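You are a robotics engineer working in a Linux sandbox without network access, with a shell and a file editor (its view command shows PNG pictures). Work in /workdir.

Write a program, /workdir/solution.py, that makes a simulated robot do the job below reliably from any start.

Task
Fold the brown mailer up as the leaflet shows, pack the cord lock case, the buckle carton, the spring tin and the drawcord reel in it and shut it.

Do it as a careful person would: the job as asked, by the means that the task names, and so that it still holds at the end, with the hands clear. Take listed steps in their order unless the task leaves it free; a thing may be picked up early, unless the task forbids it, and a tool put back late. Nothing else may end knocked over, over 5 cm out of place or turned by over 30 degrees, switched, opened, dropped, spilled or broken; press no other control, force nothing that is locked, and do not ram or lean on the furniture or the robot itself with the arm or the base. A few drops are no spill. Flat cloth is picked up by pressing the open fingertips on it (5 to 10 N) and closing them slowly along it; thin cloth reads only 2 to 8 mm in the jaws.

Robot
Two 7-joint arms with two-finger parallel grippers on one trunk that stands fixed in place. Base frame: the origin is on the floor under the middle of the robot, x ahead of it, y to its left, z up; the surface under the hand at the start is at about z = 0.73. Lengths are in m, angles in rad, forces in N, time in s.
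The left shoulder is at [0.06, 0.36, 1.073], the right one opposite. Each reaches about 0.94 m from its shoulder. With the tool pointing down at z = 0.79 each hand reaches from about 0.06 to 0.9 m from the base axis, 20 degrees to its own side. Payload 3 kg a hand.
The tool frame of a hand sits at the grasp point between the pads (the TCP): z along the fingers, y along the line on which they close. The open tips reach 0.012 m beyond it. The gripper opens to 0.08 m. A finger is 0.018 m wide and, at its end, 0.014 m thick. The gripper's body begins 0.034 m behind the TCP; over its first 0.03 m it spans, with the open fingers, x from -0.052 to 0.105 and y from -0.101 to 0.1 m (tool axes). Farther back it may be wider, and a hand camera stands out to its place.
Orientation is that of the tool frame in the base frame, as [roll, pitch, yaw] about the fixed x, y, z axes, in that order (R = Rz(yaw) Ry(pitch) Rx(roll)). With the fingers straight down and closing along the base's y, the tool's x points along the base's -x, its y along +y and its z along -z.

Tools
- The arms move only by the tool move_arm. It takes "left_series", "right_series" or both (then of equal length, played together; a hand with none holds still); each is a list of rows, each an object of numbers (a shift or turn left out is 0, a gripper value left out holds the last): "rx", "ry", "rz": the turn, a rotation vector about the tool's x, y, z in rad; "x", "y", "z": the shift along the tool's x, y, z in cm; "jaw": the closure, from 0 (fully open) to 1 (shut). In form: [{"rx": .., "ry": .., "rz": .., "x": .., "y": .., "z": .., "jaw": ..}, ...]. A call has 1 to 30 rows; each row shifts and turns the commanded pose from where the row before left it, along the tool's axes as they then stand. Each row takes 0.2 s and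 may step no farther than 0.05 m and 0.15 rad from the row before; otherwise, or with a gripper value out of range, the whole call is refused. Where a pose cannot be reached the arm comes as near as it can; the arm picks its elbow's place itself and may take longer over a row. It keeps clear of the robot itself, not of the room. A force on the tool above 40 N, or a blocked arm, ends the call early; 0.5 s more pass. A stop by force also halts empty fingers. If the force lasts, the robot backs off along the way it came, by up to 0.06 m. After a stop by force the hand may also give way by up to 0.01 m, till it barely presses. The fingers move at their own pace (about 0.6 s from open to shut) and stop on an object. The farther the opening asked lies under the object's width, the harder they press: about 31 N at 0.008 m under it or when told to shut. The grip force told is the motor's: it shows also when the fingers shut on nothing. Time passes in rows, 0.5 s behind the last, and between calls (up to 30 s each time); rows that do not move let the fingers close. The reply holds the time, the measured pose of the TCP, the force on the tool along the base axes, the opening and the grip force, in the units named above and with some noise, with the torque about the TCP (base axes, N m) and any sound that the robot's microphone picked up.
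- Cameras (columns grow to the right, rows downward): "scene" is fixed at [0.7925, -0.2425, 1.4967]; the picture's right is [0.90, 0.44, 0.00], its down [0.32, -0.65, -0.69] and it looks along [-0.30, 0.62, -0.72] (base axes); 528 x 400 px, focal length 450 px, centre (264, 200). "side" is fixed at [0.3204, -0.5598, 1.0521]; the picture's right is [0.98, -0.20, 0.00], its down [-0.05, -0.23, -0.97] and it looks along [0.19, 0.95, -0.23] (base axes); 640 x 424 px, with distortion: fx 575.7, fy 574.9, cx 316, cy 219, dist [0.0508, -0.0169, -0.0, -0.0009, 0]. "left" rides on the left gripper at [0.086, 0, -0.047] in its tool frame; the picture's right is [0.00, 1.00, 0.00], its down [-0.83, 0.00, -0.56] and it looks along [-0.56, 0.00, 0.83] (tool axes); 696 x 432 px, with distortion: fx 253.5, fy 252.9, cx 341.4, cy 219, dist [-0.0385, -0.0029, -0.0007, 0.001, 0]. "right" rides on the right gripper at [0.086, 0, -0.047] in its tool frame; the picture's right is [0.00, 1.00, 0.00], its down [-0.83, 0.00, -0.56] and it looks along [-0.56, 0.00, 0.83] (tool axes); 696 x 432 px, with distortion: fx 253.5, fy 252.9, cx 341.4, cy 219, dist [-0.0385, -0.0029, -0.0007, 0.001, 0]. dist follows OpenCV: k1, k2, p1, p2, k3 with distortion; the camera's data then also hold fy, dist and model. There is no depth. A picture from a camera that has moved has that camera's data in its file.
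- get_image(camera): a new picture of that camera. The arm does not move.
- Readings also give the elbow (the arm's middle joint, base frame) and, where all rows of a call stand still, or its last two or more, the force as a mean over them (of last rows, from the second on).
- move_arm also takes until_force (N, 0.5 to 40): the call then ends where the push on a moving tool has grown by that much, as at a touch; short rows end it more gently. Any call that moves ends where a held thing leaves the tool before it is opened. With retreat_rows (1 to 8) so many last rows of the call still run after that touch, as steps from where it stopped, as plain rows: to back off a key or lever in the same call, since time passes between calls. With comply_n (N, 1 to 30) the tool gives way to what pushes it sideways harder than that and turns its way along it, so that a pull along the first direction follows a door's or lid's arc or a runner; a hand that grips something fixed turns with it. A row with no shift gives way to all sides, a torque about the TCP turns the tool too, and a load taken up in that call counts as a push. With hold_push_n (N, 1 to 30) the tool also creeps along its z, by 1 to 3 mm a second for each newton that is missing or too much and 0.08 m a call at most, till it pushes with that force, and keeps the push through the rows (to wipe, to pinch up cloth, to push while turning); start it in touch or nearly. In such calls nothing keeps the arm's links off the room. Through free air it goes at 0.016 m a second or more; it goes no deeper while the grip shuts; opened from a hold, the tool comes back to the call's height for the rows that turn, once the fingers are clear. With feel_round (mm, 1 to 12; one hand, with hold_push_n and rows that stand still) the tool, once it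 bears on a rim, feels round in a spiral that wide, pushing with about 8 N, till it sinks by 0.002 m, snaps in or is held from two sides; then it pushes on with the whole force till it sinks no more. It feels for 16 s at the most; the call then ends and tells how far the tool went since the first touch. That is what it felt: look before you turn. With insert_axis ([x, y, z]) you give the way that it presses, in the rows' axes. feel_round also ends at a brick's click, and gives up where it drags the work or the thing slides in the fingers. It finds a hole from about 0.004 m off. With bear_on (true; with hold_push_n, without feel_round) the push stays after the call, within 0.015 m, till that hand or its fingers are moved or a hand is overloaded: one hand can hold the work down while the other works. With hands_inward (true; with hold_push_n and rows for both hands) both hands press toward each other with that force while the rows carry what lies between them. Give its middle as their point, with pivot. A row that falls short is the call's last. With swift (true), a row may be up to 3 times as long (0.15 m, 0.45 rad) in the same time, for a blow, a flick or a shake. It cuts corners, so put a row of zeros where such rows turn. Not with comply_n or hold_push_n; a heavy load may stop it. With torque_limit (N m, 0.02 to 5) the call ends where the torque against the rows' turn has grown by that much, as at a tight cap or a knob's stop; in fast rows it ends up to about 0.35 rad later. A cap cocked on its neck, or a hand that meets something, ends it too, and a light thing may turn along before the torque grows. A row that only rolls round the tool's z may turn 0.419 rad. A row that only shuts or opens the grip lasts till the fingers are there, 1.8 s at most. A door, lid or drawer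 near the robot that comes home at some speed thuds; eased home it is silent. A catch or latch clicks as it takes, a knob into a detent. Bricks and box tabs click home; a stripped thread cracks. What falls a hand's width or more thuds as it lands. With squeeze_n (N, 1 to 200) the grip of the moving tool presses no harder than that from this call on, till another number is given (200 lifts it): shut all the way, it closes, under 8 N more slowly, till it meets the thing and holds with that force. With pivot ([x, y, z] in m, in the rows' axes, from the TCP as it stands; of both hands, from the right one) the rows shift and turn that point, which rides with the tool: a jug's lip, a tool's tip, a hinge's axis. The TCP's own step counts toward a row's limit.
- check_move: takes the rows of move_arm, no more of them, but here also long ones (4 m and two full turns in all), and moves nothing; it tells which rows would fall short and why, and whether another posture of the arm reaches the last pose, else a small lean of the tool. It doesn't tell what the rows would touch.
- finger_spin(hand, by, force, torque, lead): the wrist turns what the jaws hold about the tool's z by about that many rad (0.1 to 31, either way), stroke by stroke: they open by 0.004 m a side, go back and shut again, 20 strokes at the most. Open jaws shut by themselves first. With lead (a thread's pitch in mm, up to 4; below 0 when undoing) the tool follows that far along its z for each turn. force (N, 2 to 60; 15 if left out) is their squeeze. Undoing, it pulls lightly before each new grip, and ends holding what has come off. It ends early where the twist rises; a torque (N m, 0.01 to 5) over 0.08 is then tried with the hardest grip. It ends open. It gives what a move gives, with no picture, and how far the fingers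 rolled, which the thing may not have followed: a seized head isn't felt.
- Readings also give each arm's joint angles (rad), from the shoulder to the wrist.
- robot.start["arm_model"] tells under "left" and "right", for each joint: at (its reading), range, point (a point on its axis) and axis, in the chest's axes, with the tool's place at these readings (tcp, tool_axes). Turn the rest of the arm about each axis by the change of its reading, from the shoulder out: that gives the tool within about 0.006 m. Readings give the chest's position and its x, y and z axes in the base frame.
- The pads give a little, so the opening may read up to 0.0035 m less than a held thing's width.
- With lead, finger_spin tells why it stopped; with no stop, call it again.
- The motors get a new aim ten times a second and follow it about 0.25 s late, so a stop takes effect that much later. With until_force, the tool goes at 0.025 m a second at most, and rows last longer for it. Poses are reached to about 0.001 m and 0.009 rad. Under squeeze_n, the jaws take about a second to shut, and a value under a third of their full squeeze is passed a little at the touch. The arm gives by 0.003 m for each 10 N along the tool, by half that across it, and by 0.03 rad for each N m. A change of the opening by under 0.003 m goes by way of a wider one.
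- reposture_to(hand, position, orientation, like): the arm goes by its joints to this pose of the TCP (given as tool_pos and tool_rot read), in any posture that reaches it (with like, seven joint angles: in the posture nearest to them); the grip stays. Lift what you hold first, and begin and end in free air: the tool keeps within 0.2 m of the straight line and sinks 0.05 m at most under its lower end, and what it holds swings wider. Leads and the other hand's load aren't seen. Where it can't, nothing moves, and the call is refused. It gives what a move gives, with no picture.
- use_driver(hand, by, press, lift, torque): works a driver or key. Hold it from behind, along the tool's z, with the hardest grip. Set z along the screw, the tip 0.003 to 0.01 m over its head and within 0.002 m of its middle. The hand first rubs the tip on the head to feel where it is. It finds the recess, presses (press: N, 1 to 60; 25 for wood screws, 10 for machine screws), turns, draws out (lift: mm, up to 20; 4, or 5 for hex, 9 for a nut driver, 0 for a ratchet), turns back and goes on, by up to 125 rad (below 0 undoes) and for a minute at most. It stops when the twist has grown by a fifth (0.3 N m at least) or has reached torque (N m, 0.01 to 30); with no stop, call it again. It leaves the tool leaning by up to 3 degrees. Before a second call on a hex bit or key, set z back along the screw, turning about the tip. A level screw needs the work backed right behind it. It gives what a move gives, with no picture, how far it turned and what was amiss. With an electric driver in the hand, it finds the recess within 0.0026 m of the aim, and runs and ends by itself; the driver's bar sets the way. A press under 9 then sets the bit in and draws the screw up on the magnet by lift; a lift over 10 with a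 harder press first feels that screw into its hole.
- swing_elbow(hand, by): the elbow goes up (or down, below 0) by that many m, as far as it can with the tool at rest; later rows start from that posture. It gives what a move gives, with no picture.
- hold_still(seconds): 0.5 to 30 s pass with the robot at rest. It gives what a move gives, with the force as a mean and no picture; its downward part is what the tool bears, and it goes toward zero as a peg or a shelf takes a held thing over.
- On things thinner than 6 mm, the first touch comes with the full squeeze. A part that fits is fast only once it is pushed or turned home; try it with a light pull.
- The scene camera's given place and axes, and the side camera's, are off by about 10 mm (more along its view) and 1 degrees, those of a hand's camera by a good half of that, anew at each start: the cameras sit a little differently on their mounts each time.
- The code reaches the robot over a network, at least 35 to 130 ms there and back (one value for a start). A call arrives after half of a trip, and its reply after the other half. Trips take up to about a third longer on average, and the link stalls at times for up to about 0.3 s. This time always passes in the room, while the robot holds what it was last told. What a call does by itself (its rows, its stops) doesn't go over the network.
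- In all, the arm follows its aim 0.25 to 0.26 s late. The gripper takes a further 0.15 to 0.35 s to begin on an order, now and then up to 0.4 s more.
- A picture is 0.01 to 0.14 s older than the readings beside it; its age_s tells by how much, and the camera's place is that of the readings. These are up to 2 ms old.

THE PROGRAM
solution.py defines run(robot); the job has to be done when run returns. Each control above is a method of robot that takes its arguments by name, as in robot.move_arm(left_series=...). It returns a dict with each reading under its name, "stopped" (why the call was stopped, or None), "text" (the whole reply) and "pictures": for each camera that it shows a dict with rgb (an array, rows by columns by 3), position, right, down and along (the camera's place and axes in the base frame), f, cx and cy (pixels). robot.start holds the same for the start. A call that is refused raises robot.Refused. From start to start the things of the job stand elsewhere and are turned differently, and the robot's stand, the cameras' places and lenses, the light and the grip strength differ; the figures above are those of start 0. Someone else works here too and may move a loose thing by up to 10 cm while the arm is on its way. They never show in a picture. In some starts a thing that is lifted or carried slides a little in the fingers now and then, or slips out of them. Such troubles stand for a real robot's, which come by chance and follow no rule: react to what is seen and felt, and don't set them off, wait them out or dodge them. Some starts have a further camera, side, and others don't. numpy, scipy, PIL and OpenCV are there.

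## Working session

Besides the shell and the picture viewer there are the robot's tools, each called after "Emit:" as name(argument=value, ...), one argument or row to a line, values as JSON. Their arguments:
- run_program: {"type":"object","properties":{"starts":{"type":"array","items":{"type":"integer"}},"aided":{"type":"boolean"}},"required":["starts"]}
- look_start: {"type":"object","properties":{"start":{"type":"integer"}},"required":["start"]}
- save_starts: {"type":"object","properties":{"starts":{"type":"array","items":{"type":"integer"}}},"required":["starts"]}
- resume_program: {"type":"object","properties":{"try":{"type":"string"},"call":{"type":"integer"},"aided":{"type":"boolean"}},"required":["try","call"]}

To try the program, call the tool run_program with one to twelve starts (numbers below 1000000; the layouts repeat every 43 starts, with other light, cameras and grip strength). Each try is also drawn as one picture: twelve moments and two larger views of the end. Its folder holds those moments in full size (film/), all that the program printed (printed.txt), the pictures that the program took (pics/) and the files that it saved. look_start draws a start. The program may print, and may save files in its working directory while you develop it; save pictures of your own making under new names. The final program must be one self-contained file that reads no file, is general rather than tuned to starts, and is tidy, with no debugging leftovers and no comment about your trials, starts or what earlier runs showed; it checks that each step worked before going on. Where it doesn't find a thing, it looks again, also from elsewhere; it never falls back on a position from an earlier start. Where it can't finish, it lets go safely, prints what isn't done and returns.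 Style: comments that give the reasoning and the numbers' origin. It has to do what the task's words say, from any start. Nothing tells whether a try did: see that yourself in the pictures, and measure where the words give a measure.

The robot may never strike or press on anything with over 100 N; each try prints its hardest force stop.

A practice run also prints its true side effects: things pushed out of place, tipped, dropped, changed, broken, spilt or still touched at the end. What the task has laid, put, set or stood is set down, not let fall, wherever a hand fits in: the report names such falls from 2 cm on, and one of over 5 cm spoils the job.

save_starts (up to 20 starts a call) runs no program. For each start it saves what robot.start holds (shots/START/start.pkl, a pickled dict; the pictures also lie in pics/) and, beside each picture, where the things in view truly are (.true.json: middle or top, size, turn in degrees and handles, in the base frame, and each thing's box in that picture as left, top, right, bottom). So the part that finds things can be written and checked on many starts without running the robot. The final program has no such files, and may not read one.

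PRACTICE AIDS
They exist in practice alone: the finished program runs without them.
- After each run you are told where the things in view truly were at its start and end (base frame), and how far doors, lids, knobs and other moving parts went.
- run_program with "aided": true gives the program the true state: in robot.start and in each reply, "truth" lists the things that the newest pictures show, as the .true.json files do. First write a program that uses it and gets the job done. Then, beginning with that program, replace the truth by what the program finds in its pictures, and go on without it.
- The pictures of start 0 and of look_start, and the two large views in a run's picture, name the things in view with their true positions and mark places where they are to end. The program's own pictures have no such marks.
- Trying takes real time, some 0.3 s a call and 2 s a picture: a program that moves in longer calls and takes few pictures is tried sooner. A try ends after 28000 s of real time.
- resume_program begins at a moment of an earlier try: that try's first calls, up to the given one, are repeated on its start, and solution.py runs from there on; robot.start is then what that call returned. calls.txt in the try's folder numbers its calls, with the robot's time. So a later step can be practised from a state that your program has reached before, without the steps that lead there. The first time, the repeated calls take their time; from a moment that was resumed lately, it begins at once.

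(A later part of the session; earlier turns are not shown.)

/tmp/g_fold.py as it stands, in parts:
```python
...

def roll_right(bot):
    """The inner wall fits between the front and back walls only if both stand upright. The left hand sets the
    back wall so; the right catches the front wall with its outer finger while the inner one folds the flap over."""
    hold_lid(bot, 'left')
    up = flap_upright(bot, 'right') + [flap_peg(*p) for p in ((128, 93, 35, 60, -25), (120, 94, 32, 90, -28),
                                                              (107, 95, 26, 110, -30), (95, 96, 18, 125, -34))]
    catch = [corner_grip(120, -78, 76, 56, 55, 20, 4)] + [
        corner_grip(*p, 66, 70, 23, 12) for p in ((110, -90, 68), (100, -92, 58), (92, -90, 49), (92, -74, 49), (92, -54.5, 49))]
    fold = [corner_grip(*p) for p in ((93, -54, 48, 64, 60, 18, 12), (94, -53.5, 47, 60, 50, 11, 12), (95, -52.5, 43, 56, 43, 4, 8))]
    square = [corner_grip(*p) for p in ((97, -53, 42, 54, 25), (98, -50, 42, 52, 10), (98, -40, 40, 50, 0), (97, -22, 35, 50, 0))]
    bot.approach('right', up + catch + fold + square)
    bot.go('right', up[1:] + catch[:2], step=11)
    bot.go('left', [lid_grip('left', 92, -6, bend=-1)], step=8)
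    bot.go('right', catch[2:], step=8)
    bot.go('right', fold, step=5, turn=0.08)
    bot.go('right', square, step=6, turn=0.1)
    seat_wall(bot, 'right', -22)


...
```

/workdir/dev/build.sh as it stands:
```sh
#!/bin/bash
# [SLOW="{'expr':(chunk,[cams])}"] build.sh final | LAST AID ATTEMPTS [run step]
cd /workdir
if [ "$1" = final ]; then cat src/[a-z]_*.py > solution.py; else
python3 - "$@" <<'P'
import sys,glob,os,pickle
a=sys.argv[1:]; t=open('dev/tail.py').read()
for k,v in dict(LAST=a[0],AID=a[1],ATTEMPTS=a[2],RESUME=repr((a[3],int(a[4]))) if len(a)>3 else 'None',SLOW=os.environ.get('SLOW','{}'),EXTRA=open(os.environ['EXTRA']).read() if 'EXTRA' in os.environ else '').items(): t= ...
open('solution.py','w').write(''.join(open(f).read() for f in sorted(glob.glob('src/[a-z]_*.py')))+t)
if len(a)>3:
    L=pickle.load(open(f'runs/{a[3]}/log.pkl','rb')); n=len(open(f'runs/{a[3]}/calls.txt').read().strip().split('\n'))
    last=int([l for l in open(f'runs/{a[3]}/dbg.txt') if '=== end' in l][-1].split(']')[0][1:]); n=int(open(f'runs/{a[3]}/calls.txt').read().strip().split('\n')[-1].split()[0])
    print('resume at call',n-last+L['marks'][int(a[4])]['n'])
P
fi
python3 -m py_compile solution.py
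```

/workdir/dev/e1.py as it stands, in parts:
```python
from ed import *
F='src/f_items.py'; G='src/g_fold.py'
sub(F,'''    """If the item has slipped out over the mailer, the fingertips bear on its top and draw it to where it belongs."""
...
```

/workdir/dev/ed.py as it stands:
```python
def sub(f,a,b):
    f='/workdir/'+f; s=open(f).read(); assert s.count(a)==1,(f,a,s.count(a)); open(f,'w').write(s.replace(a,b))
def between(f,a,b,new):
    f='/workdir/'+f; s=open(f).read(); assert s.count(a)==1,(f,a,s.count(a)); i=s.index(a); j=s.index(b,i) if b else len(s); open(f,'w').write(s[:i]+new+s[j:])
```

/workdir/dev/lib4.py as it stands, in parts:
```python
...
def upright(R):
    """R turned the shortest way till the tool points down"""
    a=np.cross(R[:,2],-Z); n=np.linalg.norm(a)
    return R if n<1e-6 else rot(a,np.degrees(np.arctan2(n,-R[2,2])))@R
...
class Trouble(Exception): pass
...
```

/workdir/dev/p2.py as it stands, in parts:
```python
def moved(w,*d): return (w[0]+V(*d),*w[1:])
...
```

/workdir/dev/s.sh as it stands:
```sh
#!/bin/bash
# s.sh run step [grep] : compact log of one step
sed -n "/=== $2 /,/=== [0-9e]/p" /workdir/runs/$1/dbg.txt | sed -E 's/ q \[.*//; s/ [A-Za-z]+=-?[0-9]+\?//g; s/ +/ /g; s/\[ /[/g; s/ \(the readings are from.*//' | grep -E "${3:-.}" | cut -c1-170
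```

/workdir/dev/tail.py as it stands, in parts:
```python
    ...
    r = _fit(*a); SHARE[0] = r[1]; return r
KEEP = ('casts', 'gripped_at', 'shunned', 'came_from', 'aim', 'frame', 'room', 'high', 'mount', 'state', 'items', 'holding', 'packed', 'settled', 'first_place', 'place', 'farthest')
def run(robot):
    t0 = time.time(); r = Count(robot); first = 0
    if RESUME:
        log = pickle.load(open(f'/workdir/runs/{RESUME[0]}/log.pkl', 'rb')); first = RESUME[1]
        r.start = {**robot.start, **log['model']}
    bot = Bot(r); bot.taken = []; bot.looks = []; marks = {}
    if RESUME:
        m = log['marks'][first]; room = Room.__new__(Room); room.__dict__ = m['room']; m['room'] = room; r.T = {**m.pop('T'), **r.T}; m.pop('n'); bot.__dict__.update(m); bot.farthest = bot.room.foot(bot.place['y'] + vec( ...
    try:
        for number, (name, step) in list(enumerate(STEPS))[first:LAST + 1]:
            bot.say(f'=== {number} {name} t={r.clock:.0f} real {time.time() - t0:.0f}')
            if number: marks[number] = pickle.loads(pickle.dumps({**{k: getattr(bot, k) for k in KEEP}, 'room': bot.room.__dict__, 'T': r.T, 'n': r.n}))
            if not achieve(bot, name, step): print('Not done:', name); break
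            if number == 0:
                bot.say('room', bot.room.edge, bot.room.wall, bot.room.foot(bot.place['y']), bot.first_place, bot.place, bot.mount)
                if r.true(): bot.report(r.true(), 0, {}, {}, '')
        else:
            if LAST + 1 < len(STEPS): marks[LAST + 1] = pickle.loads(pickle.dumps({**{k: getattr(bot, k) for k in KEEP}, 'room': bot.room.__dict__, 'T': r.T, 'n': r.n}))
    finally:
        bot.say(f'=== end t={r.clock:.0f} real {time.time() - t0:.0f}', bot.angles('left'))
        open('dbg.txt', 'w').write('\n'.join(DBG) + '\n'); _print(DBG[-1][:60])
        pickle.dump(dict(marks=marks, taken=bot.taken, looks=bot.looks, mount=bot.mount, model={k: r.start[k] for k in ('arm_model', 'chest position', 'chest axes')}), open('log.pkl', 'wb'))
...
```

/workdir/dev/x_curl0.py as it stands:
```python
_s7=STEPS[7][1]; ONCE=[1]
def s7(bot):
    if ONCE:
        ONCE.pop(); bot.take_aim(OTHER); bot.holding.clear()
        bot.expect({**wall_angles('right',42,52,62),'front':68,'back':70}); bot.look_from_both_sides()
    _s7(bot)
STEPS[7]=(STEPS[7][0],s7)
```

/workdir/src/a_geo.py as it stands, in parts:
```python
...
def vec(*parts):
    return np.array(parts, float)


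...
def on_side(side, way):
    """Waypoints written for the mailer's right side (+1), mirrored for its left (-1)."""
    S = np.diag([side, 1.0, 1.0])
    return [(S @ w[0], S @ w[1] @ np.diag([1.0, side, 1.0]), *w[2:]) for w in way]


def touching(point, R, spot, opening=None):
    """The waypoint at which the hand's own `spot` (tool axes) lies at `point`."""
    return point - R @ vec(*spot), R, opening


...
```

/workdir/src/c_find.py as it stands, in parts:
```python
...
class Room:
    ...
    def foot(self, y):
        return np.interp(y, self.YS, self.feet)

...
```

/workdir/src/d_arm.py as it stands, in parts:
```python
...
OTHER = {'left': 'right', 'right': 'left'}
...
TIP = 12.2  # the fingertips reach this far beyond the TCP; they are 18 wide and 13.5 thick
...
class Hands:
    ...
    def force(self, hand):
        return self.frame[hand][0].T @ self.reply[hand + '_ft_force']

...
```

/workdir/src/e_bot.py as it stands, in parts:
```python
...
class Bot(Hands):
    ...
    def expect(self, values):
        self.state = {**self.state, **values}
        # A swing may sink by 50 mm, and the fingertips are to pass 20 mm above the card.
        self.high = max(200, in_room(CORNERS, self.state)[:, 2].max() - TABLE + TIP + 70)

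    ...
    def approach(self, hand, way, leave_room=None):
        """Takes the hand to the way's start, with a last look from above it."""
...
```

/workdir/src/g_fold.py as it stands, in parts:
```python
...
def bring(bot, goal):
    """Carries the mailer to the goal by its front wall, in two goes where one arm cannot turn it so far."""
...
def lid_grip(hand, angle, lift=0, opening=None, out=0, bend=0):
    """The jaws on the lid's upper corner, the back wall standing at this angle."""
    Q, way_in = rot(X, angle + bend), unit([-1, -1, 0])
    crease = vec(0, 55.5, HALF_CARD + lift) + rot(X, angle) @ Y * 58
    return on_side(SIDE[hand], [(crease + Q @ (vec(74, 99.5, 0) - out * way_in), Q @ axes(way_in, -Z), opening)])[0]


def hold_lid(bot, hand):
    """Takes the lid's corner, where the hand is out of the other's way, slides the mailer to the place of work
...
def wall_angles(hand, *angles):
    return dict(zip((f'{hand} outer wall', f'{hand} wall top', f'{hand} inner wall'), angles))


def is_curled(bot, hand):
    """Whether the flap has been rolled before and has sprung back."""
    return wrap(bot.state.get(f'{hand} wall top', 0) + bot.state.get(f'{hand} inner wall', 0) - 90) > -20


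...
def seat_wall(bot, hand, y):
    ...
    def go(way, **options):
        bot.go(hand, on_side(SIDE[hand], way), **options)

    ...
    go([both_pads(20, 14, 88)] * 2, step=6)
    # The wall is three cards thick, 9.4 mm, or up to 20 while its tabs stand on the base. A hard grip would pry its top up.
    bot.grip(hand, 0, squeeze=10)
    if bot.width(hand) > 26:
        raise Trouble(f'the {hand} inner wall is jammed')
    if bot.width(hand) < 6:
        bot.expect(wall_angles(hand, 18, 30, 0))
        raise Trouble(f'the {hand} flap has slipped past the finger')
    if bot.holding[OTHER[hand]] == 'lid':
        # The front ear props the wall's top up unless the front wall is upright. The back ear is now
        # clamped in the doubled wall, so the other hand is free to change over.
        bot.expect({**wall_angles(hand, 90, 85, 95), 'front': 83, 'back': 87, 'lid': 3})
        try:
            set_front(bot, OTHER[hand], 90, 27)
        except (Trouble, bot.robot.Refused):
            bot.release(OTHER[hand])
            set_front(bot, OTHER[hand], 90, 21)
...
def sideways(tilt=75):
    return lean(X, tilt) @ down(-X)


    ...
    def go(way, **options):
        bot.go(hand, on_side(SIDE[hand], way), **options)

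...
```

```bash
cd /workdir; dev/s.sh 067_start56 7 'push_curled|seat_wall|roll_right' | tail -7; dev/s.sh 069_start56 7 'push_curled|seat_wall|set_front' | tail -7;  dev/s.sh 070_start56 7 'push_curled|seat_wall|set_front|roll_right|fold_' | tail -9; sed -n '/^def push_curled/,/^def set_front/p' runs/070_start56/solution.py; sed -n '/^PANELS/,/^def /p' src/b_see.py src/a_geo.py | head -60
```

```text
[43] push_curled:1801 r [73 -42 54] e [-0.3 0.4 1.2] F [-1.8 0.3 1.9] w 54.6 | F=69 rO=87 rfe=88 rbe=89 rP=47 rI=75 M(-1,10,1) y1 t0
[44] push_curled:1801 r [72 -45 54] e [-0. -0.4 0.6] F [-0.2 -0.9 2. ] w 51.7 | F=69 rO=87 rfe=88 rbe=89 rP=47 rI=74 M(-1,10,1) y1 t0
[45] push_curled:1801 r [73 -40 52] e [-0.7 -0.1 0.1] F [2.2 -2.9 1.5] w 56.9 | F=70 rO=87 rfe=88 rbe=89 rP=42 rI=76 M(2,9,2) y2 t0
[48] push_curled:1801 r [72 -22 47] e [0.9 -0.8 0.6] F [-1.4 -0.7 0.6] w 49.9 | F=70 rO=88 rfe=89 rbe=89 rP=43 rI=85 M(-1,6,1) y1 t0
[49] seat_wall:1822 r [87 -22 34] e [-6.2 0.8 8. ] F [-11.7 0.1 14.4] w 32.1 | F=70 rO=90 rfe=89 rbe=90 rP=32 rI=111 M(1,6,1) y1 t0
[50] seat_wall:1823 r [88 -22 32] e [-7.1 0.8 9.8] F [-11.7 -2.7 19.1] w 32.0 | F=70 rO=90 rfe=89 rbe=90 rP=32 rI=111 M(1,6,1) y1 t0
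[51] seat_wall:1826 r [88 -22 32] e [-7. 0.7 10. ] F [-12.4 -2.6 19.9] w 32.6 | F=71 rO=89 rfe=89 rbe=90 rP=34 rI=110 M(1,6,1) y1 t0
[31] push_curled:1790 r [80 -22 76] e [0.2 -0.2 0.1] F [1.9 -0.2 0.2] w 56.0 | F=90 rO=87 rfe=89 rbe=90 rP=51 lO=10 lfe=71 lbe=74 rI=26 M(-1,-2,1) y0 t0
[32] push_curled:1790 r [80 -22 76] e [0.1 -0.2 0.2] F [1.5 0.3 -0.8] w 55.5 | F=90 rO=87 rfe=89 rbe=90 rP=51 lO=10 lfe=71 lbe=74 rI=26 M(-1,-2,1) y0 t0
[33] push_curled:1790 r [72 -22 58] e [-0.5 0.4 1.7] F [-1.2 -0.8 3.1] w 50.5 | F=90 rO=90 rfe=90 rbe=96 rP=50 lO=10 lfe=71 lbe=74 rI=63 M(-1,-2,1) y0 t0
[34] push_curled:1790 r [72 -22 47] e [-0.8 0.2 2.2] F [-0.5 0.4 4.4] w 50.5 | F=90 rO=90 rfe=90 rbe=95 rP=45 lO=10 lfe=71 lbe=74 rI=80 M(-1,-2,1) y0 t0
[35] seat_wall:1811 r [87 -22 34] e [-7.7 1.1 10.2] F [-12.2 -4.9 20.8] w 32.2 | F=89 rO=89 rfe=90 rbe=89 rP=32 lO=10 lfe=71 lbe=74 rI=109 M(0,-2,1) y0 t0
[36] seat_wall:1812 r [88 -22 32] e [-8.5 1.1 11.9] F [-12.4 -2.7 23.6] w 31.7 | F=89 rO=89 rfe=90 rbe=89 rP=32 lO=10 lfe=71 lbe=74 rI=110 M(0,-2,1) y0 t0
[37] seat_wall:1815 r [88 -22 32] e [-8.4 1.1 12.1] F [-13.6 -3.3 23.9] w 32.5 | F=89 rO=89 rfe=90 rbe=89 rP=33 lO=11 lfe=71 lbe=74 rI=109 M(0,-2,1) y0 t0
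[84] fold_right_flap:1892 r [75 -34 64] e [0.5 -0.7 0.6] F [-0.8 -1.5 -0.4] w 60.6 | F=86 rO=16 rfe=67 rbe=68 rP=17 L=6 rI=24 M(0,-0,2) y1 t0
[85] fold_right_flap:1892 r [74 -35 57] e [0.6 -0.5 0.7] F [1.5 -0.6 0.1] w 56.4 | F=76 rO=16 rfe=97 rbe=68 rP=17 L=6 rI=24 M(-2,-1,2) y-0 t0
[86] fold_right_flap:1893 r [73 -42 54] e [0.1 -0.5 0.2] F [0.8 -0.3 0.7] w 54.5 | F=71 rO=16 rfe=76 rbe=68 rP=17 L=6 rI=24 M(-2,-1,2) y-0 t0
[87] fold_right_flap:1893 r [72 -45 54] e [0.6 -0.3 0.4] F [1.2 -0.6 1. ] w 52.5 | F=71 rO=16 rfe=73 rbe=68 rP=17 L=6 rI=24 M(-2,-1,2) y-0 t0
[88] fold_right_flap:1893 r [73 -40 52] e [0.2 -0.7 0.2] F [0.3 -0.3 -0.8] w 50.5 | F=71 rO=16 rfe=79 rbe=68 rP=17 L=6 rI=24 M(-2,-1,2) y-0 t0
[89] fold_right_flap:1893 r [72 -22 47] e [0.5 -0.9 0.5] F [0.2 -1. 0.1] w 50.5 | F=71 rO=16 rfe=81 rbe=68 rP=17 L=6 rI=24 M(-2,-1,2) y-0 t0
[90] seat_wall:1811 r [87 -22 34] e [0.4 -0.3 -0.2] F [0.6 0.1 0.8] w 17.7 | F=71 rO=16 rfe=83 rbe=68 rP=17 L=6 rI=24 M(-2,-1,2) y-0 t0
[91] seat_wall:1812 r [88 -22 32] e [0.5 -0.9 -0.4] F [-0.2 0.5 0.1] w 13.7 | F=71 rO=16 rfe=84 rbe=68 rP=16 L=6 rI=24 M(-2,-1,2) y-0 t0
[92] seat_wall:1815 r [88 -22 32] e [0.7 -0.7 -0.2] F [2.1 -1.2 -0.2] w 3.0 | F=70 rO=16 rfe=90 rbe=68 rP=16 L=6 rI=24 M(-2,-1,2) y-0 t0
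def push_curled(bot, hand, y):
    """The outer finger pushes a curled flap upright; the inner one then comes over its end and presses it down."""
    def grips(*places):
        return on_side(SIDE[hand], [corner_grip(x, y, z, opening, 0, tilt) for x, z, opening, tilt in places])

    # The hand tips outward meanwhile, or the inner finger would meet the flap's end and unroll it.
    upright = grips((156, 90, 80, 0), (156, 30, 80, 0), (128, 40, 80, 10), (110, 47, 80, 24), (97, 50, 80, 35))
    over = grips(*[(96, 50, 56, 35)] * 4, (96, 49, 54, 18), (97, 46, 50, 0), (97, 35, 50, 0))
    bot.approach(hand, upright + over)
    bot.go(hand, upright[1:], step=10)
    bot.go(hand, over, step=5, turn=0.06)


def set_front(bot, hand, angle, tilt):
PANELS = panel_table()


def placed(state):
```

```bash
cd /workdir; sed -n '/^ATTEMPTS = [0-9]/,$p' runs/070_start56/solution.py | awk '/DEV ONLY/{d=1} d&&/^ATTEMPTS/{p=1} p' ; dev/s.sh 070_start56 7 | cut -c1-140 | awk 'NR<=44' | grep -v "pic "
```

```text
ATTEMPTS = 2


POS={0: (448, 131, -64), 1: (407, 123, -76), 2: (510, 26, -126), 3: (573, 222, 127), 4: (500, 119, -157), 5: (419, 108, -68), 6: (447, 231, -178), 7: (448, 136, -129), 8: (416, 180, -114), 9: (499, 141, -46), 10: (393, 119, -79), 11: (592, 103, 160), 12: (372, 156, -92), 13: (483, 67, -59), 14: (445, 42, -105), 15: (559, 171, 37), 16: (457, 111, 151), 17: (532, 79, -78), 18: (334, 74, -91), 19: (561, 145, -144), 20: (464, 171, -118), 21: (497, 201, -149), 22: (480, 83, -106), 23: (490, 133, -97), 24: (426, 24, -117), 25: (576, 192, -145), 26: (431, 149, -72), 27: (461, 128, -147), 28: (497, 129, -98), 29: (566, 79, -153), 30: (456, 84, -53), 31: (478, 167, -109), 32: (492, 31, -87), 33: (571, 129, -99), 34: (552, 150, -81), 35: (527, 53, -159), 36: (588, 97, -178),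 37: (550, 130, -69), 38: (539, 151, 162), 39: (427, 137, -32), 40: (438, 76, 142), 41: (464, 125, 144), 42: (490, 55, -160)}
PLAN={8: {'right': 1, 'lid': 92}, 9: {'left': 1, 'lid': 80}, 10: {'right': 1, 'drawcord reel': -45}, 11: {'left': 1, 'lid': 88}, 12: {'lid': 75}, 13: {'right': 1, 'left': 1}, 14: {'lid': 96}}
INJ={}
_survey=survey
def survey2(bot):
    _survey(bot); s=bot.state
    n=min(POS,key=lambda n:np.hypot(POS[n][0]-s['x'],POS[n][1]-s['y'])+abs(wrap(POS[n][2]-s['yaw']))); INJ.update(PLAN.get(n,{})); dbg('[0] layout',n,INJ)
STEPS[0]=(STEPS[0][0],survey2)
_seat=seat_wall
def seat_wall(bot,hand,y):
    if INJ.pop(hand,None):
        bot.go(hand,on_side(SIDE[hand],[straddle(*p,y) for p in ((52,33,45),(57,28,40),(62,24,35),(67,22,30))]),step=4)
        bot.go(hand,on_side(SIDE[hand],[straddle(50,24,60,y)]*3+[straddle(50,80,60,y)]),step=10)
        raise Trouble('INJECTED curl')
    _seat(bot,hand,y)
_put=put_in
def put_in(bot,name,x,y):
    if name not in INJ: return _put(bot,name,x,y)
    go=bot.go
    def cut(hand,way,**kw):
        if sys._getframe(1).f_code.co_name=='put_in' and len(way)==6:
            xd=INJ.pop(name); go(hand,way[:4]+[fingers(xd,-22,85)],step=35); go(hand,[fingers(xd,-22,85,80)]*3); raise Trouble('INJECTED drop')
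        return go(hand,way,**kw)
    bot.go=cut
    try: _put(bot,name,x,y)
    finally: del bot.go
_fallen=fallen_in
def fallen_in(*a):
    r=_fallen(*a); dbg('[0] fallen_in',r and np.round(r)); return r

_tuck=tuck_in; _on_tuck=on_tuck
def tuck_in(bot):
    global on_tuck
    kind=INJ.pop('lid',None)
    if not kind: return _tuck(bot)
    dbg('[0] INJECTED lid',kind)
    on_tuck=lambda x,slope,tuck,face:_on_tuck(x,slope,min(tuck,kind),face)
    try: _tuck(bot)
    finally: on_tuck=_on_tuck
INJ['right']=1

[0] === 7 rolling in the right wall t=0 real 0
[1] swing r cost 28.5 [-1.6 0.7 2.1 2.5 -0.7 1.1 -0.7] 
[2] LOOK r 0.99 err(1.4,0.9) -0.1 F65(-6) lfe73(+5) rfe73(+5)
[3] approach:976 r [227 -28 92] e [-0.4 -1.2 0.4] F [-0.1 -0.2 0.2] w 0.1 | B=75 rO=42 rfe=68 lbe=74 L=3 M(-0,-1,2) y1 t0
[4] fold_right_flap:1888 r [227 -28 52] e [-0.3 -0.5 -0.4] F [-0. 0.6 -0.4] w 0.1 | rO=41 rfe=68 rbe=69 lbe=74 L=3 M(-0,-1,2) y1 t0
[5] fold_right_flap:1888 r [202 -28 52] e [0.1 -0.6 -0.5] F [-0.4 -0.1 0.3] w 0.1 | rO=41 rfe=68 rbe=69 lbe=74 L=3 M(-0,-1,2) y1 t0
[6] fold_right_flap:1888 r [192 -28 64] e [0.1 -0.4 0.4] F [-0.4 -0.2 0.5] w 0.1 | rO=41 rfe=68 rbe=69 lbe=74 L=3 M(-0,-1,2) y1 t0
[7] fold_right_flap:1888 r [181 -28 75] e [0. 0.4 0.4] F [-0.2 -0.1 0.1] w 0.1 | rO=45 rfe=68 rbe=71 lbe=74 L=3 M(-0,-1,2) y1 t0
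[8] fold_right_flap:1888 r [170 -28 85] e [-0.2 0.3 0.2] F [0.4 -0.8 0.1] w 0.1 | rO=52 rfe=69 rbe=75 lbe=74 L=3 M(-0,-1,2) y1 t0
[9] fold_right_flap:1888 r [157 -28 93] e [0.1 -0.1 0.3] F [-0.1 0.3 -0.1] w 0.1 | rO=59 rfe=74 rbe=79 lbe=74 L=3 M(-0,-1,2) y1 t0
[10] fold_right_flap:1888 r [154 -25 93] e [0.5 0.1 0.6] F [-0.1 -0.4 -0.4] w 0.1 | rO=64 rfe=76 rbe=81 lbe=74 L=3 M(-0,-1,2) y1 t1
[11] fold_right_flap:1888 r [148 -25 94] e [0.8 -0. 0.2] F [0. -0.5 -0.5] w 0.1 | rO=68 rfe=78 rbe=82 lbe=74 L=3 M(-0,0,3) y1 t1
[12] fold_right_flap:1888 r [138 -28 97] e [-0.1 -0.3 -0.2] F [1.7 -0.4 0. ] w 0.1 | rO=73 rfe=81 rbe=84 lbe=74 L=3 M(-0,0,3) y1 t1
[13] fold_right_flap:1888 r [127 -30 99] e [0.2 0.3 0.2] F [0.6 -0.5 0. ] w 0.1 | rO=80 rfe=85 rbe=86 rP=3 lbe=74 L=3 M(-0,0,3) y1 t1
[14] fold_right_flap:1888 r [114 -34 103] e [0.9 0.2 -0.5] F [0.6 -1.2 0.5] w 0.1 | rO=87 rfe=88 rbe=89 rP=3 lbe=74 L=3 M(-0,-1,3) y1 t1
[15] fold_right_flap:1888 r [107 -60 97] e [0.7 -0.3 -0.1] F [2.4 -0.3 0.4] w 55.6 | F=65 rO=93 rfe=97 rbe=106 rP=11 lbe=74 L=3 rI=9 M(-2,-2
[16] fold_right_flap:1888 r [99 -67 92] e [0.4 0.2 0.9] F [1.7 -0.5 0.3] w 66.0 | F=65 rO=93 rfe=96 rbe=103 rP=10 lbe=74 L=3 rI=8 M(-2,-2,5)
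[17] fold_right_flap:1889 l [-74 52 153] e [-0.6 1.6 5.3] F [-2.3 2.9 12.2] w 2.9 | F=65 rO=91 rfe=92 rbe=96 rP=12 L=7 rI=10 M(2,-4,2) y0 t0
[18] fold_right_flap:1890 r [89 -69 82] e [0.5 -0.2 0.6] F [3.3 0.2 2.2] w 66.1 | F=65 rO=90 rfe=93 rbe=90 rP=32 lbe=77 L=7 rI=13 M(-2,-1,1)
[19] fold_right_flap:1890 r [81 -67 73] e [0.5 -0.6 1.1] F [2.9 -0.3 2. ] w 66.0 | F=65 rO=90 rfe=98 rbe=90 rP=54 lbe=77 L=7 rI=12 M(-2,-1,1
[20] fold_right_flap:1890 r [81 -51 73] e [0. -0.8 1.1] F [1.4 -1.9 2. ] w 66.1 | F=68 rO=90 rfe=99 rbe=90 rP=56 L=6 rI=11 M(-2,-1,1) y1 t0
[21] fold_right_flap:1890 r [81 -31 73] e [1.9 -1.2 1. ] F [2.4 -5.1 2.5] w 66.7 | F=85 rO=90 rfe=90 rbe=90 rP=57 L=6 rI=9 M(-1,1,2) y2 t0
[22] fold_right_flap:1892 r [77 -32 69] e [0.6 -0.5 0.7] F [1. -0.3 0.7] w 64.1 | F=86 rO=90 rfe=90 rbe=90 rP=73 L=6 rI=9 M(-1,1,2) y2 t0
[23] fold_right_flap:1892 r [75 -34 64] e [1. -0.6 1. ] F [0.7 0.3 -0.1] w 60.4 | F=84 rO=90 rfe=90 rbe=90 rP=87 L=6 rI=9 M(-1,1,1) y2 t0
[24] fold_right_flap:1892 r [74 -35 57] e [0.2 -0. 2.6] F [2.1 0.9 5.5] w 56.3 | F=84 rO=90 rfe=90 rbe=90 rP=93 L=5 rI=18 M(-1,1,1) y2 t0
[25] fold_right_flap:1893 r [73 -42 54] e [-0.3 -0.7 0.8] F [-0.3 1. 1.8] w 53.9 | F=85 rO=90 rfe=90 rbe=90 rP=94 L=5 rI=22 M(-1,1,1) y2 t0
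[26] fold_right_flap:1893 r [72 -45 54] e [0.5 -0.7 1.2] F [-0.8 0.7 2.8] w 52.2 | F=85 rO=90 rfe=90 rbe=90 rP=94 L=5 rI=20 M(-1,1,1) y2 t0
[27] fold_right_flap:1893 r [73 -40 52] e [-0.7 -0.3 0.8] F [-0.2 0.5 0.8] w 50.4 | F=85 rO=90 rfe=90 rbe=90 rP=96 L=5 rI=21 M(-0,1,1) y2 t0
[28] fold_right_flap:1893 r [72 -22 47] e [-0.3 -0.6 1.3] F [-1.7 -0.6 1. ] w 50.7 | F=85 rO=90 rfe=90 rbe=90 rP=97 L=5 rI=24 M(-0,1,1) y2 t
[29] seat_wall:2269 r [82 -22 34] e [0.3 -0.5 0.8] F [-1.5 -1.5 2.5] w 30.2 | F=86 rO=90 rfe=90 rbe=90 rP=98 L=5 rI=56 M(-0,1,1) y2 t0
[30] seat_wall:2270 r [80 -22 92] e [0.7 -0.5 -0.1] F [-0.4 0.5 -0.4] w 60.1 | F=71 rO=50 rfe=72 rbe=84 rP=56 L=5 rI=26 M(-0,1,1) y2 t0
rolling in the right wall: INJECTED curl
[31] release:992 l [-116 51 210] e [1.5 -0.6 -0.1] F [0.6 0.3 -1. ] w 49.5 | F=71 rO=49 rfe=71 rbe=76 rP=56 rI=26 M(2,-5,1) y3 t0
[32] let_go:1001 l [-116 51 289] e [0.2 -0.5 0.6] F [-0.7 -0.7 -0.3] w 49.5 | F=71 B=77 rO=49 rfe=71 rbe=76 rP=56 rI=26 M(2,-5,1) y3 t0
[33] release:992 r [80 -22 167] e [-0.2 -0.5 -0.3] F [0.1 0.3 0.4] w 74.1 | F=71 rO=49 rfe=71 rbe=76 rP=56 rI=26 M(-2,-2,1) y4 t0
[34] let_go:1001 r [80 -22 289] e [0.9 -0.9 -1.2] F [0.1 0.3 -0.1] w 74.1 | rfe=71 rP=56 lbe=74 rI=26 M(-2,-2,1) y4 t0
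[35] swing r cost 0.2 [-0.1 -1. 0. 2.8 0. 1.4 -0.1] 
[36] swing l cost 0.8 [0.4 -0.3 -0.1 2.5 -0. 1. -1.2] 
[37] swing r cost 0.4 [0.5 -0.2 -0.1 2.4 -0. 1. -1.1] 
[39] LOOK lr 1.00 err(0.1,0.4) 0.1 F72(+1) R0(+0) B78(+1) L1(-1) lfe73(+5) lO36(+1) rO49(-0) rP26(-30) rI59(+33)
[40] swing l cost 3.3 [1.7 0.2 -1.4 2.1 0.3 1. 1.9] 
[41] LOOK l 0.99 err(-1.9,0.9) 0.5 lfe73(+5) rP26(-30) rI59(+33)
[42] approach:976 l [-123 96 204] e [0.6 -0.6 0.2] F [0.7 -1.7 0.5] w 59.8 | B=77 lO=35 lfe=68 lbe=74 M(2,-1,1) y-0 t0
[43] pinch:1459 l [-74 87 156] e [0.5 -0.3 0.2] F [-0.3 -0.6 0.6] w 59.8 | B=77 lO=35 lfe=68 lbe=74 M(2,-1,1) y-0 t0
```

```bash
cd /workdir; diff <(sed -n '/^def is_curled/,/^# ---.*shutting/p' runs/069_start56/solution.py) <(sed -n '/^def is_curled/,/^# ---.*shutting/p' runs/070_start56/solution.py);  dev/s.sh 070_start56 7 | grep -v "pic " | awk 'NR>=46 && NR<=76' | sed -E 's/ e \[[^]]*\]//; s/ l(be|fe|O)=[0-9]+//g' | cut -c1-130
```

```text
90a91,103
> def unroll_right_flap(bot):
>     """Strokes the curled flap flat on the table, between the ears; its creases keep a third of their bend."""
>     # The hand turns as soon as it is beyond the wing, so that its body passes over the ears.
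>     way = [(vec(x, -5, z + TIP), rot(Z, turn) @ down(-Y), 0) for x, z, turn in
>            ((50, 110, 0), (50, 52, 0), (120, 52, 0), (145, 38, 45), (175, 22, 90), (194, 7, 90), (196, 1, 90))]
>     bot.approach('right', way)
>     bot.go('right', way[1:], step=10, turn=0.12)
>     bot.wait(4)
>     bot.expect(wall_angles('right', 14, 18, 16))
>     bot.go('right', [moved(way[-1], 25, 0, 30)], step=15)
>     bot.rise('right')
> 
> 
126a140
>         hold_lid(bot, 'left')
128,131c142
<             bring(bot, bot.place)
<             set_front(bot, 'left', 90, 25)
<         else:
<             hold_lid(bot, 'left')
---
>             unroll_right_flap(bot)
[45] hold_lid:1623 l [-74 87 158] F [-0.2 -0.6 -0.4] w 2.9 | B=77 M(2,-0,3) y0 t1
[46] hold_lid:1625 l [-74 87 152] F [-1.4 1.8 9.2] w 2.9 | B=77 M(2,-0,2) y0 t0
[47] hold_lid:1626 l [-74 77 153] F [0.1 2.9 9.4] w 2.9 | B=79 L=3 M(2,-1,2) y0 t0
[48] swing r cost 4.4 [0.4 0. 0.2 2.1 -0. 1. 0.7] 
[49] LOOK r 0.95 err(0.5,0.5) 0.2 lfe73(+5) rO52(+3) rP23(-33) rI54(+28)
[50] approach:976 r [50 -5 122] F [0.9 -0.1 -0.3] w 0.1 | F=71 rO=45 rfe=68 rbe=76 rP=56 rI=26 M(-1,-1,2) y-0 t0
[51] unroll_right_flap:1871 r [50 -5 64] F [0.4 -1.3 0.7] w 0.1 | F=71 B=80 rO=45 rfe=68 rbe=76 rP=56 rI=26 M(-1,-1,2) y-0 t0
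[52] unroll_right_flap:1871 r [120 -5 64] F [0.8 0.5 0.6] w 0.1 | rO=32 rfe=68 rbe=69 rP=39 rI=18 M(-1,-1,2) y-0 t0
[53] unroll_right_flap:1871 r [145 -5 50] F [-1.7 -0.9 -0.4] w 0.1 | rO=16 rfe=68 rbe=69 rP=29 L=3 rI=15 M(-1,-1,3) y1 t1
[54] unroll_right_flap:1871 r [175 -5 34] F [-0. -0.1 0.5] w 0.1 | rfe=68 rbe=69 rP=21 L=3 rI=11 M(0,-1,1) y1 t0
[55] unroll_right_flap:1871 r [194 -5 19] F [-1. 0.4 0.3] w 0.1 | rfe=68 rbe=69 L=3 rI=8 M(0,-1,2) y1 t0
[56] STOP stopped in row 1 (right hand): the force on the tool passed its limit at 40 N
[57] after_stop:740 l [-74 77 153] F [1.2 0.8 9.8] w 2.9 | rfe=68 rbe=69 rP=-9 L=3 rI=9 M(3,-1,2) y1 t0
[58] after_stop:741 r [196 -5 13] F [-0.3 -3.6 7.5] w 0.1 | rfe=68 rbe=69 rP=-9 L=3 rI=9 M(0,-1,2) y1 t0
[58] unroll_right_flap:1871 r [196 -5 13] F [-0.3 -3.6 7.5] w 0.1 | rfe=68 rbe=69 rP=-9 L=3 rI=9 M(0,-1,2) y1 t0
[60] unroll_right_flap:1874 r [221 -5 43] F [-0.4 -0.1 0.2] w 0.1 | rO=4 rfe=68 rbe=69 L=3 rI=16 M(1,-2,2) y-0 t0
[61] unroll_right_flap:1875 r [221 -5 298] F [0. 0.4 -1.1] w 0.1 | B=78 L=4 M(1,-2,2) y-0 t0
[62] swing r cost 23.2 [-1.6 0.7 2.1 2.5 -0.7 1.1 -0.7] 
[63] LOOK r 1.00 err(-0.1,1.1) 0.0 lfe73(+5) rbe73(+4) rfe73(+5) rO13(+8) rP12(+11) rI11(-5)
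[64] approach:976 r [244 -28 58] F [-1.7 0.5 0.7] w 0.1 | B=78 rO=12 rfe=68 rP=6 L=4 rI=18 M(0,-1,2) y-0 t0
[65] fold_right_flap:1888 r [244 -28 18] F [2.6 -1.4 9.9] w 0.1 | rO=12 rfe=68 rP=6 L=4 rI=18 M(0,-1,2) y-0 t0
[66] fold_right_flap:1888 r [219 -28 18] F [0.4 -0.4 -1.1] w 0.1 | rO=12 rfe=68 rbe=69 rP=6 L=4 rI=18 M(0,-1,2) y-0 t0
[67] fold_right_flap:1888 r [209 -28 40] F [0. 0.1 -0.3] w 0.1 | rO=13 rfe=68 rbe=69 rP=6 L=4 rI=18 M(0,-1,2) y-0 t0
[68] fold_right_flap:1888 r [195 -28 61] F [0.8 0.5 -0.4] w 0.1 | rO=21 rfe=68 rbe=69 rP=11 L=4 rI=20 M(0,-1,2) y-0 t0
[69] fold_right_flap:1888 r [177 -28 79] F [0.5 -0.2 0.1] w 0.1 | rO=32 rfe=68 rbe=69 rP=16 L=4 rI=22 M(0,-1,2) y-0 t0
[70] fold_right_flap:1888 r [157 -28 93] F [-0.2 -0.4 -0.1] w 0.1 | rO=37 rfe=68 rbe=70 rP=27 L=4 rI=27 M(0,-1,2) y-0 t0
[71] fold_right_flap:1888 r [154 -25 93] F [1.4 -0.8 0.4] w 0.1 | rO=38 rfe=68 rbe=71 rP=31 L=4 rI=29 M(0,-1,2) y-0 t0
[72] fold_right_flap:1888 r [148 -25 94] F [1.4 -0.1 0. ] w 0.1 | rO=40 rfe=68 rbe=72 rP=34 L=4 rI=31 M(0,-1,2) y1 t0
[73] fold_right_flap:1888 r [138 -28 97] F [1.3 -0.6 -0.6] w 0.1 | rO=43 rfe=68 rbe=73 rP=38 L=4 rI=32 M(0,-1,2) y1 t0
[74] fold_right_flap:1888 r [127 -30 99] F [0.1 -0.3 -0.1] w 0.1 | rO=48 rfe=69 rbe=75 rP=41 L=4 rI=34 M(0,-1,2) y-0 t0
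[75] fold_right_flap:1888 r [114 -34 103] F [0.7 -0. 0. ] w 0.1 | rO=52 rfe=71 rbe=77 rP=43 L=4 rI=34 M(0,-2,2) y-0 t0
```

```bash
cd /workdir; cp -r src bak/src_078_mirror; sed -n '/^def panel_table/,/^PANELS/p' src/*.py; cp bak/src_076/{g_fold,e_bot,h_run}.py src/; cd dev; python3 - <<'E'
from ed import *
sub('dev/tail.py',", 'farthest')",")")
sub('dev/tail.py',"; bot.farthest = bot.room.foot(bot.place['y'] + vec(-130, -60, 0, 60, 130)).min() - 200\n","\n")
f='src/g_fold.py'
sub(f,"""    bot.go('left', [lid_grip('left', 92, -6, bend=-1)], step=8)
    bot.go('right', catch[2:], step=8)
    bot.expect(wall_angles('right', 90, 90, 30))
""","""    # Sent 6 mm too low, the left hand presses with 10 to 16 N.
    bot.go('left', [lid_grip('left', 92, -6, bend=-1)], step=8)
    if bot.force('left')[2] < 6:
        bot.go('right', catch[:1] + up[:3:-1], step=20)
        raise Trouble('the lid has slid in the jaws')
    bot.go('right', catch[2:], step=8)
    bot.expect(wall_angles('right', 90, 90, 30))
""")
sub(f,"""def roll_right(bot):
    if 'right inner wall' not in bot.settled:
        hold_lid(bot, 'left')
""",'''def press_left_ears(bot):
    """A finger on the top of each left ear sets both the front and the back wall upright."""
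    def on_ears(z, opening):
        return touching(vec(84, -4, z), sideways(82), (-9, 0, TIP), opening)

    bring(bot, bot.place)
    way = on_side(-1, [moved(on_ears(110, 64), 30), on_ears(80, 64), on_ears(62, 64), on_ears(56, 46)] + [on_ears(52, 34)] * 2)
    bot.approach('left', way)
    bot.holding['left'] = 'ears'
    bot.go('left', way[1:2], step=25)
    bot.go('left', way[2:], step=2)
    bot.expect({'front': 87, 'back': 85, 'left outer wall': 12})


def roll_right(bot):
    if 'right inner wall' not in bot.settled:
        # A curled flap takes both fingers of the right hand, which then cannot catch the front wall.
        if is_curled(bot, 'right'):
            press_left_ears(bot)
        else:
            hold_lid(bot, 'left')
''')
sub(f,"    if bot.holding[OTHER[hand]] == 'lid':","    if bot.holding[OTHER[hand]] != 'front wall':")
E
cd ..; SLOW="{\"fn=='press_left_ears'\":(1,['scene']),\"fn=='push_curled'\":(2,[])}" EXTRA=dev/x_curl0.py dev/build.sh 7 0 1 076_start197 7
```

```text
def panel_table():
    """name: (panel it hangs on, way out from its crease, crease's distance, flat outline)."""
    panels = {
        'base': (None, -Y, -55.5, both_halves([(93.4, -55.5), (93.4, 55.5)])),
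        'front': ('base', -Y, 55.5, both_halves([(0, -102.5), (8, -106), (11, -113), (90, -113), (90, -55.5)])),
        'back': ('base', Y, 55.5, both_halves([(90, 55.5), (90, 113.5)])),
        'lid': ('back', Y, 113.5, both_halves([(82, 113.5), (82, 221.1)])),
        'tuck': ('lid', Y, 221.1, both_halves([(76.7, 221.1), (76.7, 253), (73, 263), (65, 270.5), (55, 272.5)])),
    }
    ear = [(90, 58.5), (140, 58.5), (140, 96), (116, 110), (90, 110.7)]
    inner = [(158.1, 52.3), (213, 49.7), (213, 42), (216, 37), (216, 21), (213, 15)]
    wing = [(82, 115), (100, 124), (110, 133), (120, 146), (130, 163), (130, 197.5), (82, 214.7)]
    for name, s in (('left', -1), ('right', 1)):
        for part, parent, crease, outline in (
                ('front ear', 'front', 90, [(x, -y) for x, y in ear]),
                ('back ear', 'back', 90, ear),
                ('outer wall', 'base', 93.4, [(93.4, -56.5), (151.3, -56.5), (151.3, 56.5), (93.4, 56.5)]),
                ('wall top', name + ' outer wall', 151.3, [(151.3, -53), (158.1, -53), (158.1, 53), (151.3, 53)]),
                ('inner wall', name + ' wall top', 158.1, inner + [(x, -y) for x, y in reversed(inner)]),
                ('wing', 'lid', 82, wing)):
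            panels[f'{name} {part}'] = (parent, s * X, crease, [(s * x, y) for x, y in outline])
    return panels


PANELS = panel_table()
resume at call 192
```

Emit:
resume_program(
  try="076_start197",
  call=218,
  aided=true,
)

```text
start 197: the program ran to its end; ended at 479 s after 35 calls; force stops 0; side effects: none; picture: runs/079_start197/film.png
truly, at the start (base frame, m): brown mailer middle [0.576, 0.192, 0.731], turned -145.0 degrees; cord lock case middle [0.604, 0.434, 0.741], turned 59.0 degrees; brown mailer inside top [0.579, 0.189, 0.733], turned -145.0 degrees; buckle carton middle [0.492, 0.437, 0.74], turned -101.0 degrees; spring tin middle [0.669, 0.526, 0.74], turned -33.0 degrees; drawcord reel middle [0.418, 0.452, 0.74], turned 98.0 degrees; brown mailer right back ear middle [0.529, 0.059, 0.731], turned to 0.0 degrees (shut 90.0, open 0.0); brown mailer right wall top middle [0.449, 0.104, 0.731], turned to 0.0 degrees (shut 90.0, open 0.0); brown mailer right inner wall middle [0.423, 0.086, 0.731], turned to 0.0 degrees (shut 90.0, open 0.0); brown mailer right outer wall middle [0.475, 0.123, 0.731], turned to -0.0 degrees (shut 90.0, open 0.0); brown mailer right lid wing middle [0.587, -0.005, 0.731], turned to 0.0 degrees (shut 90.0, open 0.0); brown mailer back wall middle [0.624, 0.122, 0.731], turned to -0.0 degrees (shut 90.0, open 0.0); brown mailer right front ear middle [0.435, 0.196, 0.731], turned to -0.0 degrees (shut 90.0, open 0.0); liner ring middle [0.525, -0.165, 0.75], turned -90.0 degrees; brown mailer lid middle [0.671, 0.054, 0.731], turned to -0.0 degrees (shut 90.0, open 0.0); brown mailer front wall middle [0.529, 0.262, 0.731], turned to 0.0 degrees (shut 90.0, open 0.0)
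truly, at the end (base frame, m): brown mailer middle [0.487, 0.117, 0.731], turned -90.0 degrees; cord lock case middle [0.604, 0.434, 0.741], turned 59.0 degrees; brown mailer inside top [0.491, 0.117, 0.733], turned -90.0 degrees; buckle carton middle [0.488, 0.434, 0.74], turned -99.0 degrees; spring tin middle [0.669, 0.526, 0.74], turned -33.0 degrees; drawcord reel middle [0.418, 0.452, 0.74], turned 98.0 degrees; brown mailer tuck flap middle [0.578, 0.118, 0.919], turned to 0.8 degrees (shut 90.0, open 0.0); brown mailer left lid wing middle [0.565, 0.221, 0.842], turned to -1.2 degrees (shut 90.0, open 0.0); brown mailer right lid wing middle [0.567, 0.014, 0.842], turned to -1.3 degrees (shut 90.0, open 0.0); brown mailer lid middle [0.566, 0.118, 0.841], turned to 4.4 degrees (shut 90.0, open 0.0); brown mailer right inner wall middle [0.488, 0.015, 0.792], turned to 59.3 degrees (shut 90.0, open 0.0); brown mailer right wall top middle [0.488, -0.013, 0.78], turned to 50.7 degrees (shut 90.0, open 0.0); brown mailer left inner wall middle [0.486, 0.295, 0.77], turned to -0.9 degrees (shut 90.0, open 0.0); brown mailer right front ear middle [0.445, 0.019, 0.765], turned to 71.7 degrees (shut 90.0, open 0.0); brown mailer left wall top middle [0.486, 0.266, 0.758], turned to -1.2 degrees (shut 90.0, open 0.0); brown mailer right back ear middle [0.527, 0.021, 0.764], turned to 75.5 degrees (shut 90.0, open 0.0)
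truly, parts that move: brown mailer right back ear turns from 90 (shut) to 0 (open) degrees: 0 at the start, 0 to 89.8 on the way, 75.5 at the end; brown mailer right wall top turns from 90 (shut) to 0 (open) degrees: 0 at the start, 0 to 57.2 on the way, 50.7 at the end; brown mailer right inner wall turns from 90 (shut) to 0 (open) degrees: 0 at the start, 0 to 113 on the way, 59.3 at the end; brown mailer right outer wall turns from 90 (shut) to 0 (open) degrees: -0 at the start, -0 to 89.5 on the way, 50.4 at the end; brown mailer right lid wing turns from 90 (shut) to 0 (open) degrees: 0 at the start, -1.4 to 0 on the way, -1.3 at the end; brown mailer back wall turns from 90 (shut) to 0 (open) degrees: -0 at the start, -0 to 77.3 on the way, 76.1 at the end; brown mailer right front ear turns from 90 (shut) to 0 (open) degrees: -0 at the start, -0 to 89.4 on the way, 71.7 at the end; brown mailer lid turns from 90 (shut) to 0 (open) degrees: -0 at the start, -0 to 4.7 on the way, 4.4 at the end
[35] === end t=478 real 29 rbe=76 rP=51 rI=59 rO=50? B=76? r
```

```bash
cd /workdir; dev/s.sh 079_start197 7 | cut -c1-170| sed -n '7,60p'; ls runs/079_start197/pics
```

```text
[7] LOOK lr 0.98 err(0.5,-0.4) -0.3 F71(+1) R0(+0) B74(-1) L6(+1) lfe73(+6) lO37(+1) rO50(-0) rP69(+13) rI39(-6)
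[8] swing l cost 0.7 [-0.2 -0.3 0.2 2.5 0.9 1. 1.1] 
[9] LOOK l 0.99 err(-1.6,-0.4) -0.2 lfe73(+6) rO47(-3) rP66(+10) rI39(-6)
[10] approach:1018 l [-125 -4 121] e [-0.5 0.4 0.8] F [0.3 -0.9 0.5] w 64.2 | B=75 L=5 F=70 lfe=67 lO=36 lbe=73 M(2,0,1) y0 t0
[11] press_left_ears:1973 l [-95 -4 91] e [-0.8 0.8 0.7] F [-0.9 -1. 0.3] w 64.2 | B=74 L=5 F=70 lfe=67 lO=28 lbe=73 M(3,0,1) y0 t0
[12] press_left_ears:1974 l [-95 -4 73] e [-0.9 0.2 -0.7] F [0.6 -0.7 0.4] w 64.2 | B=74 L=5 F=70 lfe=67 lO=18 lbe=73 M(3,-1,1) y-1 t0
[13] pic B=74 L=5 F=70 lfe=67 lO=18 lbe=73 M(3,-1,1) y-1 t0
[14] press_left_ears:1974 l [-95 -4 67] e [0.3 0.3 0.4] F [-0.7 0.1 2.5] w 46.2 | B=74 L=5 F=70 lfe=69 lO=15 lbe=73 M(3,-1,2) y-1 t0
[15] pic B=74 L=5 F=70 lfe=69 lO=15 lbe=73 M(3,-1,1) y-1 t0
[16] press_left_ears:1974 l [-95 -4 63] e [-0.4 0.5 1.8] F [0. 1.4 6.3] w 33.9 | B=74 L=5 F=76 lfe=68 lO=14 lbe=73 M(3,-1,2) y-1 t0
[17] pic B=74 L=5 F=76 lfe=68 lO=14 lbe=73 M(3,-1,2) y-1 t0
[18] press_left_ears:1974 l [-95 -4 63] e [-0.4 0.5 1.8] F [-1.8 1.2 6. ] w 33.9 | B=74 L=5 F=76 lfe=68 lO=14 lbe=73 M(3,-1,2) y-1 t0
[19] pic B=74 L=5 F=76 lfe=68 lO=14 lbe=73 M(3,-1,2) y-1 t0
[20] swing r cost 1.3 [1.7 0.1 -0.9 2.1 0.1 1. 0.7] 
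[21] LOOK r 0.89 err(0.2,-5.3) 0.9 F87(+10) R5(+5) L12(+7) lfe73(+5) lO10(-4) rO46(-4) rP65(+9) rI39(-6)
[22] approach:1018 r [116 -22 102] e [-0.8 -1. -0.4] F [-0.2 0.9 -0.4] w 79.9 | rbe=72 rP=56 rI=45 rO=45 rfe=73 lfe=68 lO=14 lbe=73 M(-0,5,2) y-1 t0
[23] push_curled:1851 r [91 -22 59] e [0.2 -0.8 0. ] F [0.7 -0.2 -0.1] w 80.0 | rbe=75 rP=56 rI=45 rO=53 rfe=77 lfe=68 lO=14 lbe=72 M(-0,5,1) y-1 t0
[24] push_curled:1851 r [71 -22 83] e [-0.2 -1. 0.3] F [0.5 -0.8 0.5] w 80.0 | rbe=89 rP=56 rI=45 rO=87 rfe=89 F=77 lfe=68 lO=14 lbe=72 M(1,4,3) y-1 t1
[25] push_curled:1852 r [80 -22 76] e [0.3 -0.5 -1.1] F [0.6 0.8 -0.8] w 55.7 | rbe=88 rP=50 rI=45 rO=87 rfe=88 lfe=69 lO=15 lbe=74 M(-0,4,4) y-1 t1
[26] push_curled:1852 r [80 -22 76] e [0.2 -0.5 -1. ] F [1.6 0.2 -0.3] w 55.7 | rbe=88 rP=50 rI=45 rO=87 rfe=88 lfe=69 lO=15 lbe=74 M(-0,4,4) y-1 t1
[27] push_curled:1852 r [72 -22 58] e [-0.1 -0.7 -0.1] F [0.3 0.2 0.2] w 50.4 | rbe=90 rP=57 rI=60 rO=87 rfe=89 F=77 lfe=68 lO=14 lbe=72 M(-0,3,2) y-1 t0
[28] push_curled:1852 r [72 -22 47] e [0.2 0.1 0.4] F [0. 0.3 1.9] w 50.3 | rbe=89 rP=54 rI=73 rO=88 rfe=89 F=77 lfe=68 lO=14 lbe=72 M(-0,3,1) y-1 t0
[29] seat_wall:1873 r [87 -22 34] e [-1.4 0.3 3.9] F [-1. -2.2 8.3] w 26.7 | rbe=89 rP=42 rI=111 rO=89 rfe=89 F=77 lfe=65 lO=13 lbe=69 M(4,3,1) y0 t0
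[30] seat_wall:1874 r [88 -22 32] e [-1.6 0.3 5.8] F [0.3 -0.7 15.9] w 25.0 | rbe=89 rP=42 rI=113 rO=90 rfe=89 F=78 lfe=64 lO=13 lbe=69 M(4,3,1) y0 t0
[31] seat_wall:1876 r [88 -22 32] e [-2.3 0.5 5.8] F [-3.7 -0. 14.8] w 27.1 | rbe=89 rP=43 rI=110 rO=89 rfe=89 F=78 lfe=64 lO=13 lbe=68 M(4,3,1) y0 t0
rolling in the right wall: the right inner wall is jammed
[32] release:1036 l [-154 -4 86] e [-0.1 0.4 0.3] F [-0.3 -0.4 0.5] w 50.4 | rbe=89 rP=44 rI=110 rO=89 rfe=89 F=78 lfe=62 lO=24 M(7,-3,1) y0 t0
[33] let_go:1053 l [-154 -4 291] e [-1.9 -1. -0.8] F [-0.2 0.3 -0.3] w 50.4 | rbe=89 rP=47 rI=110 rO=89 B=77 rfe=89 L=4 F=78 lfe=62 M(7,-3,1) y0 t0
[34] release:1036 r [88 -22 107] e [0.2 -0.5 -0.9] F [0.4 -1. 1. ] w 79.9 | rbe=76 rP=51 rI=59 rO=50 B=76 rfe=72 L=4 F=71 M(2,2,1) y-1 t0
[35] let_go:1053 r [88 -22 291] e [-0.2 0. -0.8] F [0.3 -0.9 0.7] w 79.9 | rbe=76 rP=51 rI=59 rfe=72 L=4 M(2,2,1) y-1 t0
Not done: rolling in the right wall
[35] === end t=478 real 29 rbe=76 rP=51 rI=59 rfe=72 L=4 M(5,-4,1) y-1 t0
266_left.json
266_left.png
267_right.json
267_right.png
269_left.json
269_left.png
274_scene.json
274_scene.png
276_scene.json
276_scene.png
278_scene.json
278_scene.png
280_scene.json
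280_scene.png
282_right.json
282_right.png
```

```bash
cd /workdir/dev; python3 - <<'E'
from ed import *
f='src/g_fold.py'
sub(f,"vec(84, -4, z), sideways(82)","vec(87, 0, z), sideways(82)")
sub(f,"[moved(on_ears(110, 64), 30), on_ears(80, 64), on_ears(62, 64), on_ears(56, 46)] + [on_ears(52, 34)] * 2)",
"""[moved(on_ears(100, 80), 30), on_ears(64, 80)]
                  + [on_ears(*p) for p in np.linspace((53, 80), (48, 44), 7)] + [on_ears(48, 44)] * 2)""")
E
cd ..; SLOW="{\"fn=='press_left_ears'\":(2,[])}" EXTRA=dev/x_curl0.py dev/build.sh 7 0 1 076_start197 7
```

```text
resume at call 192
```

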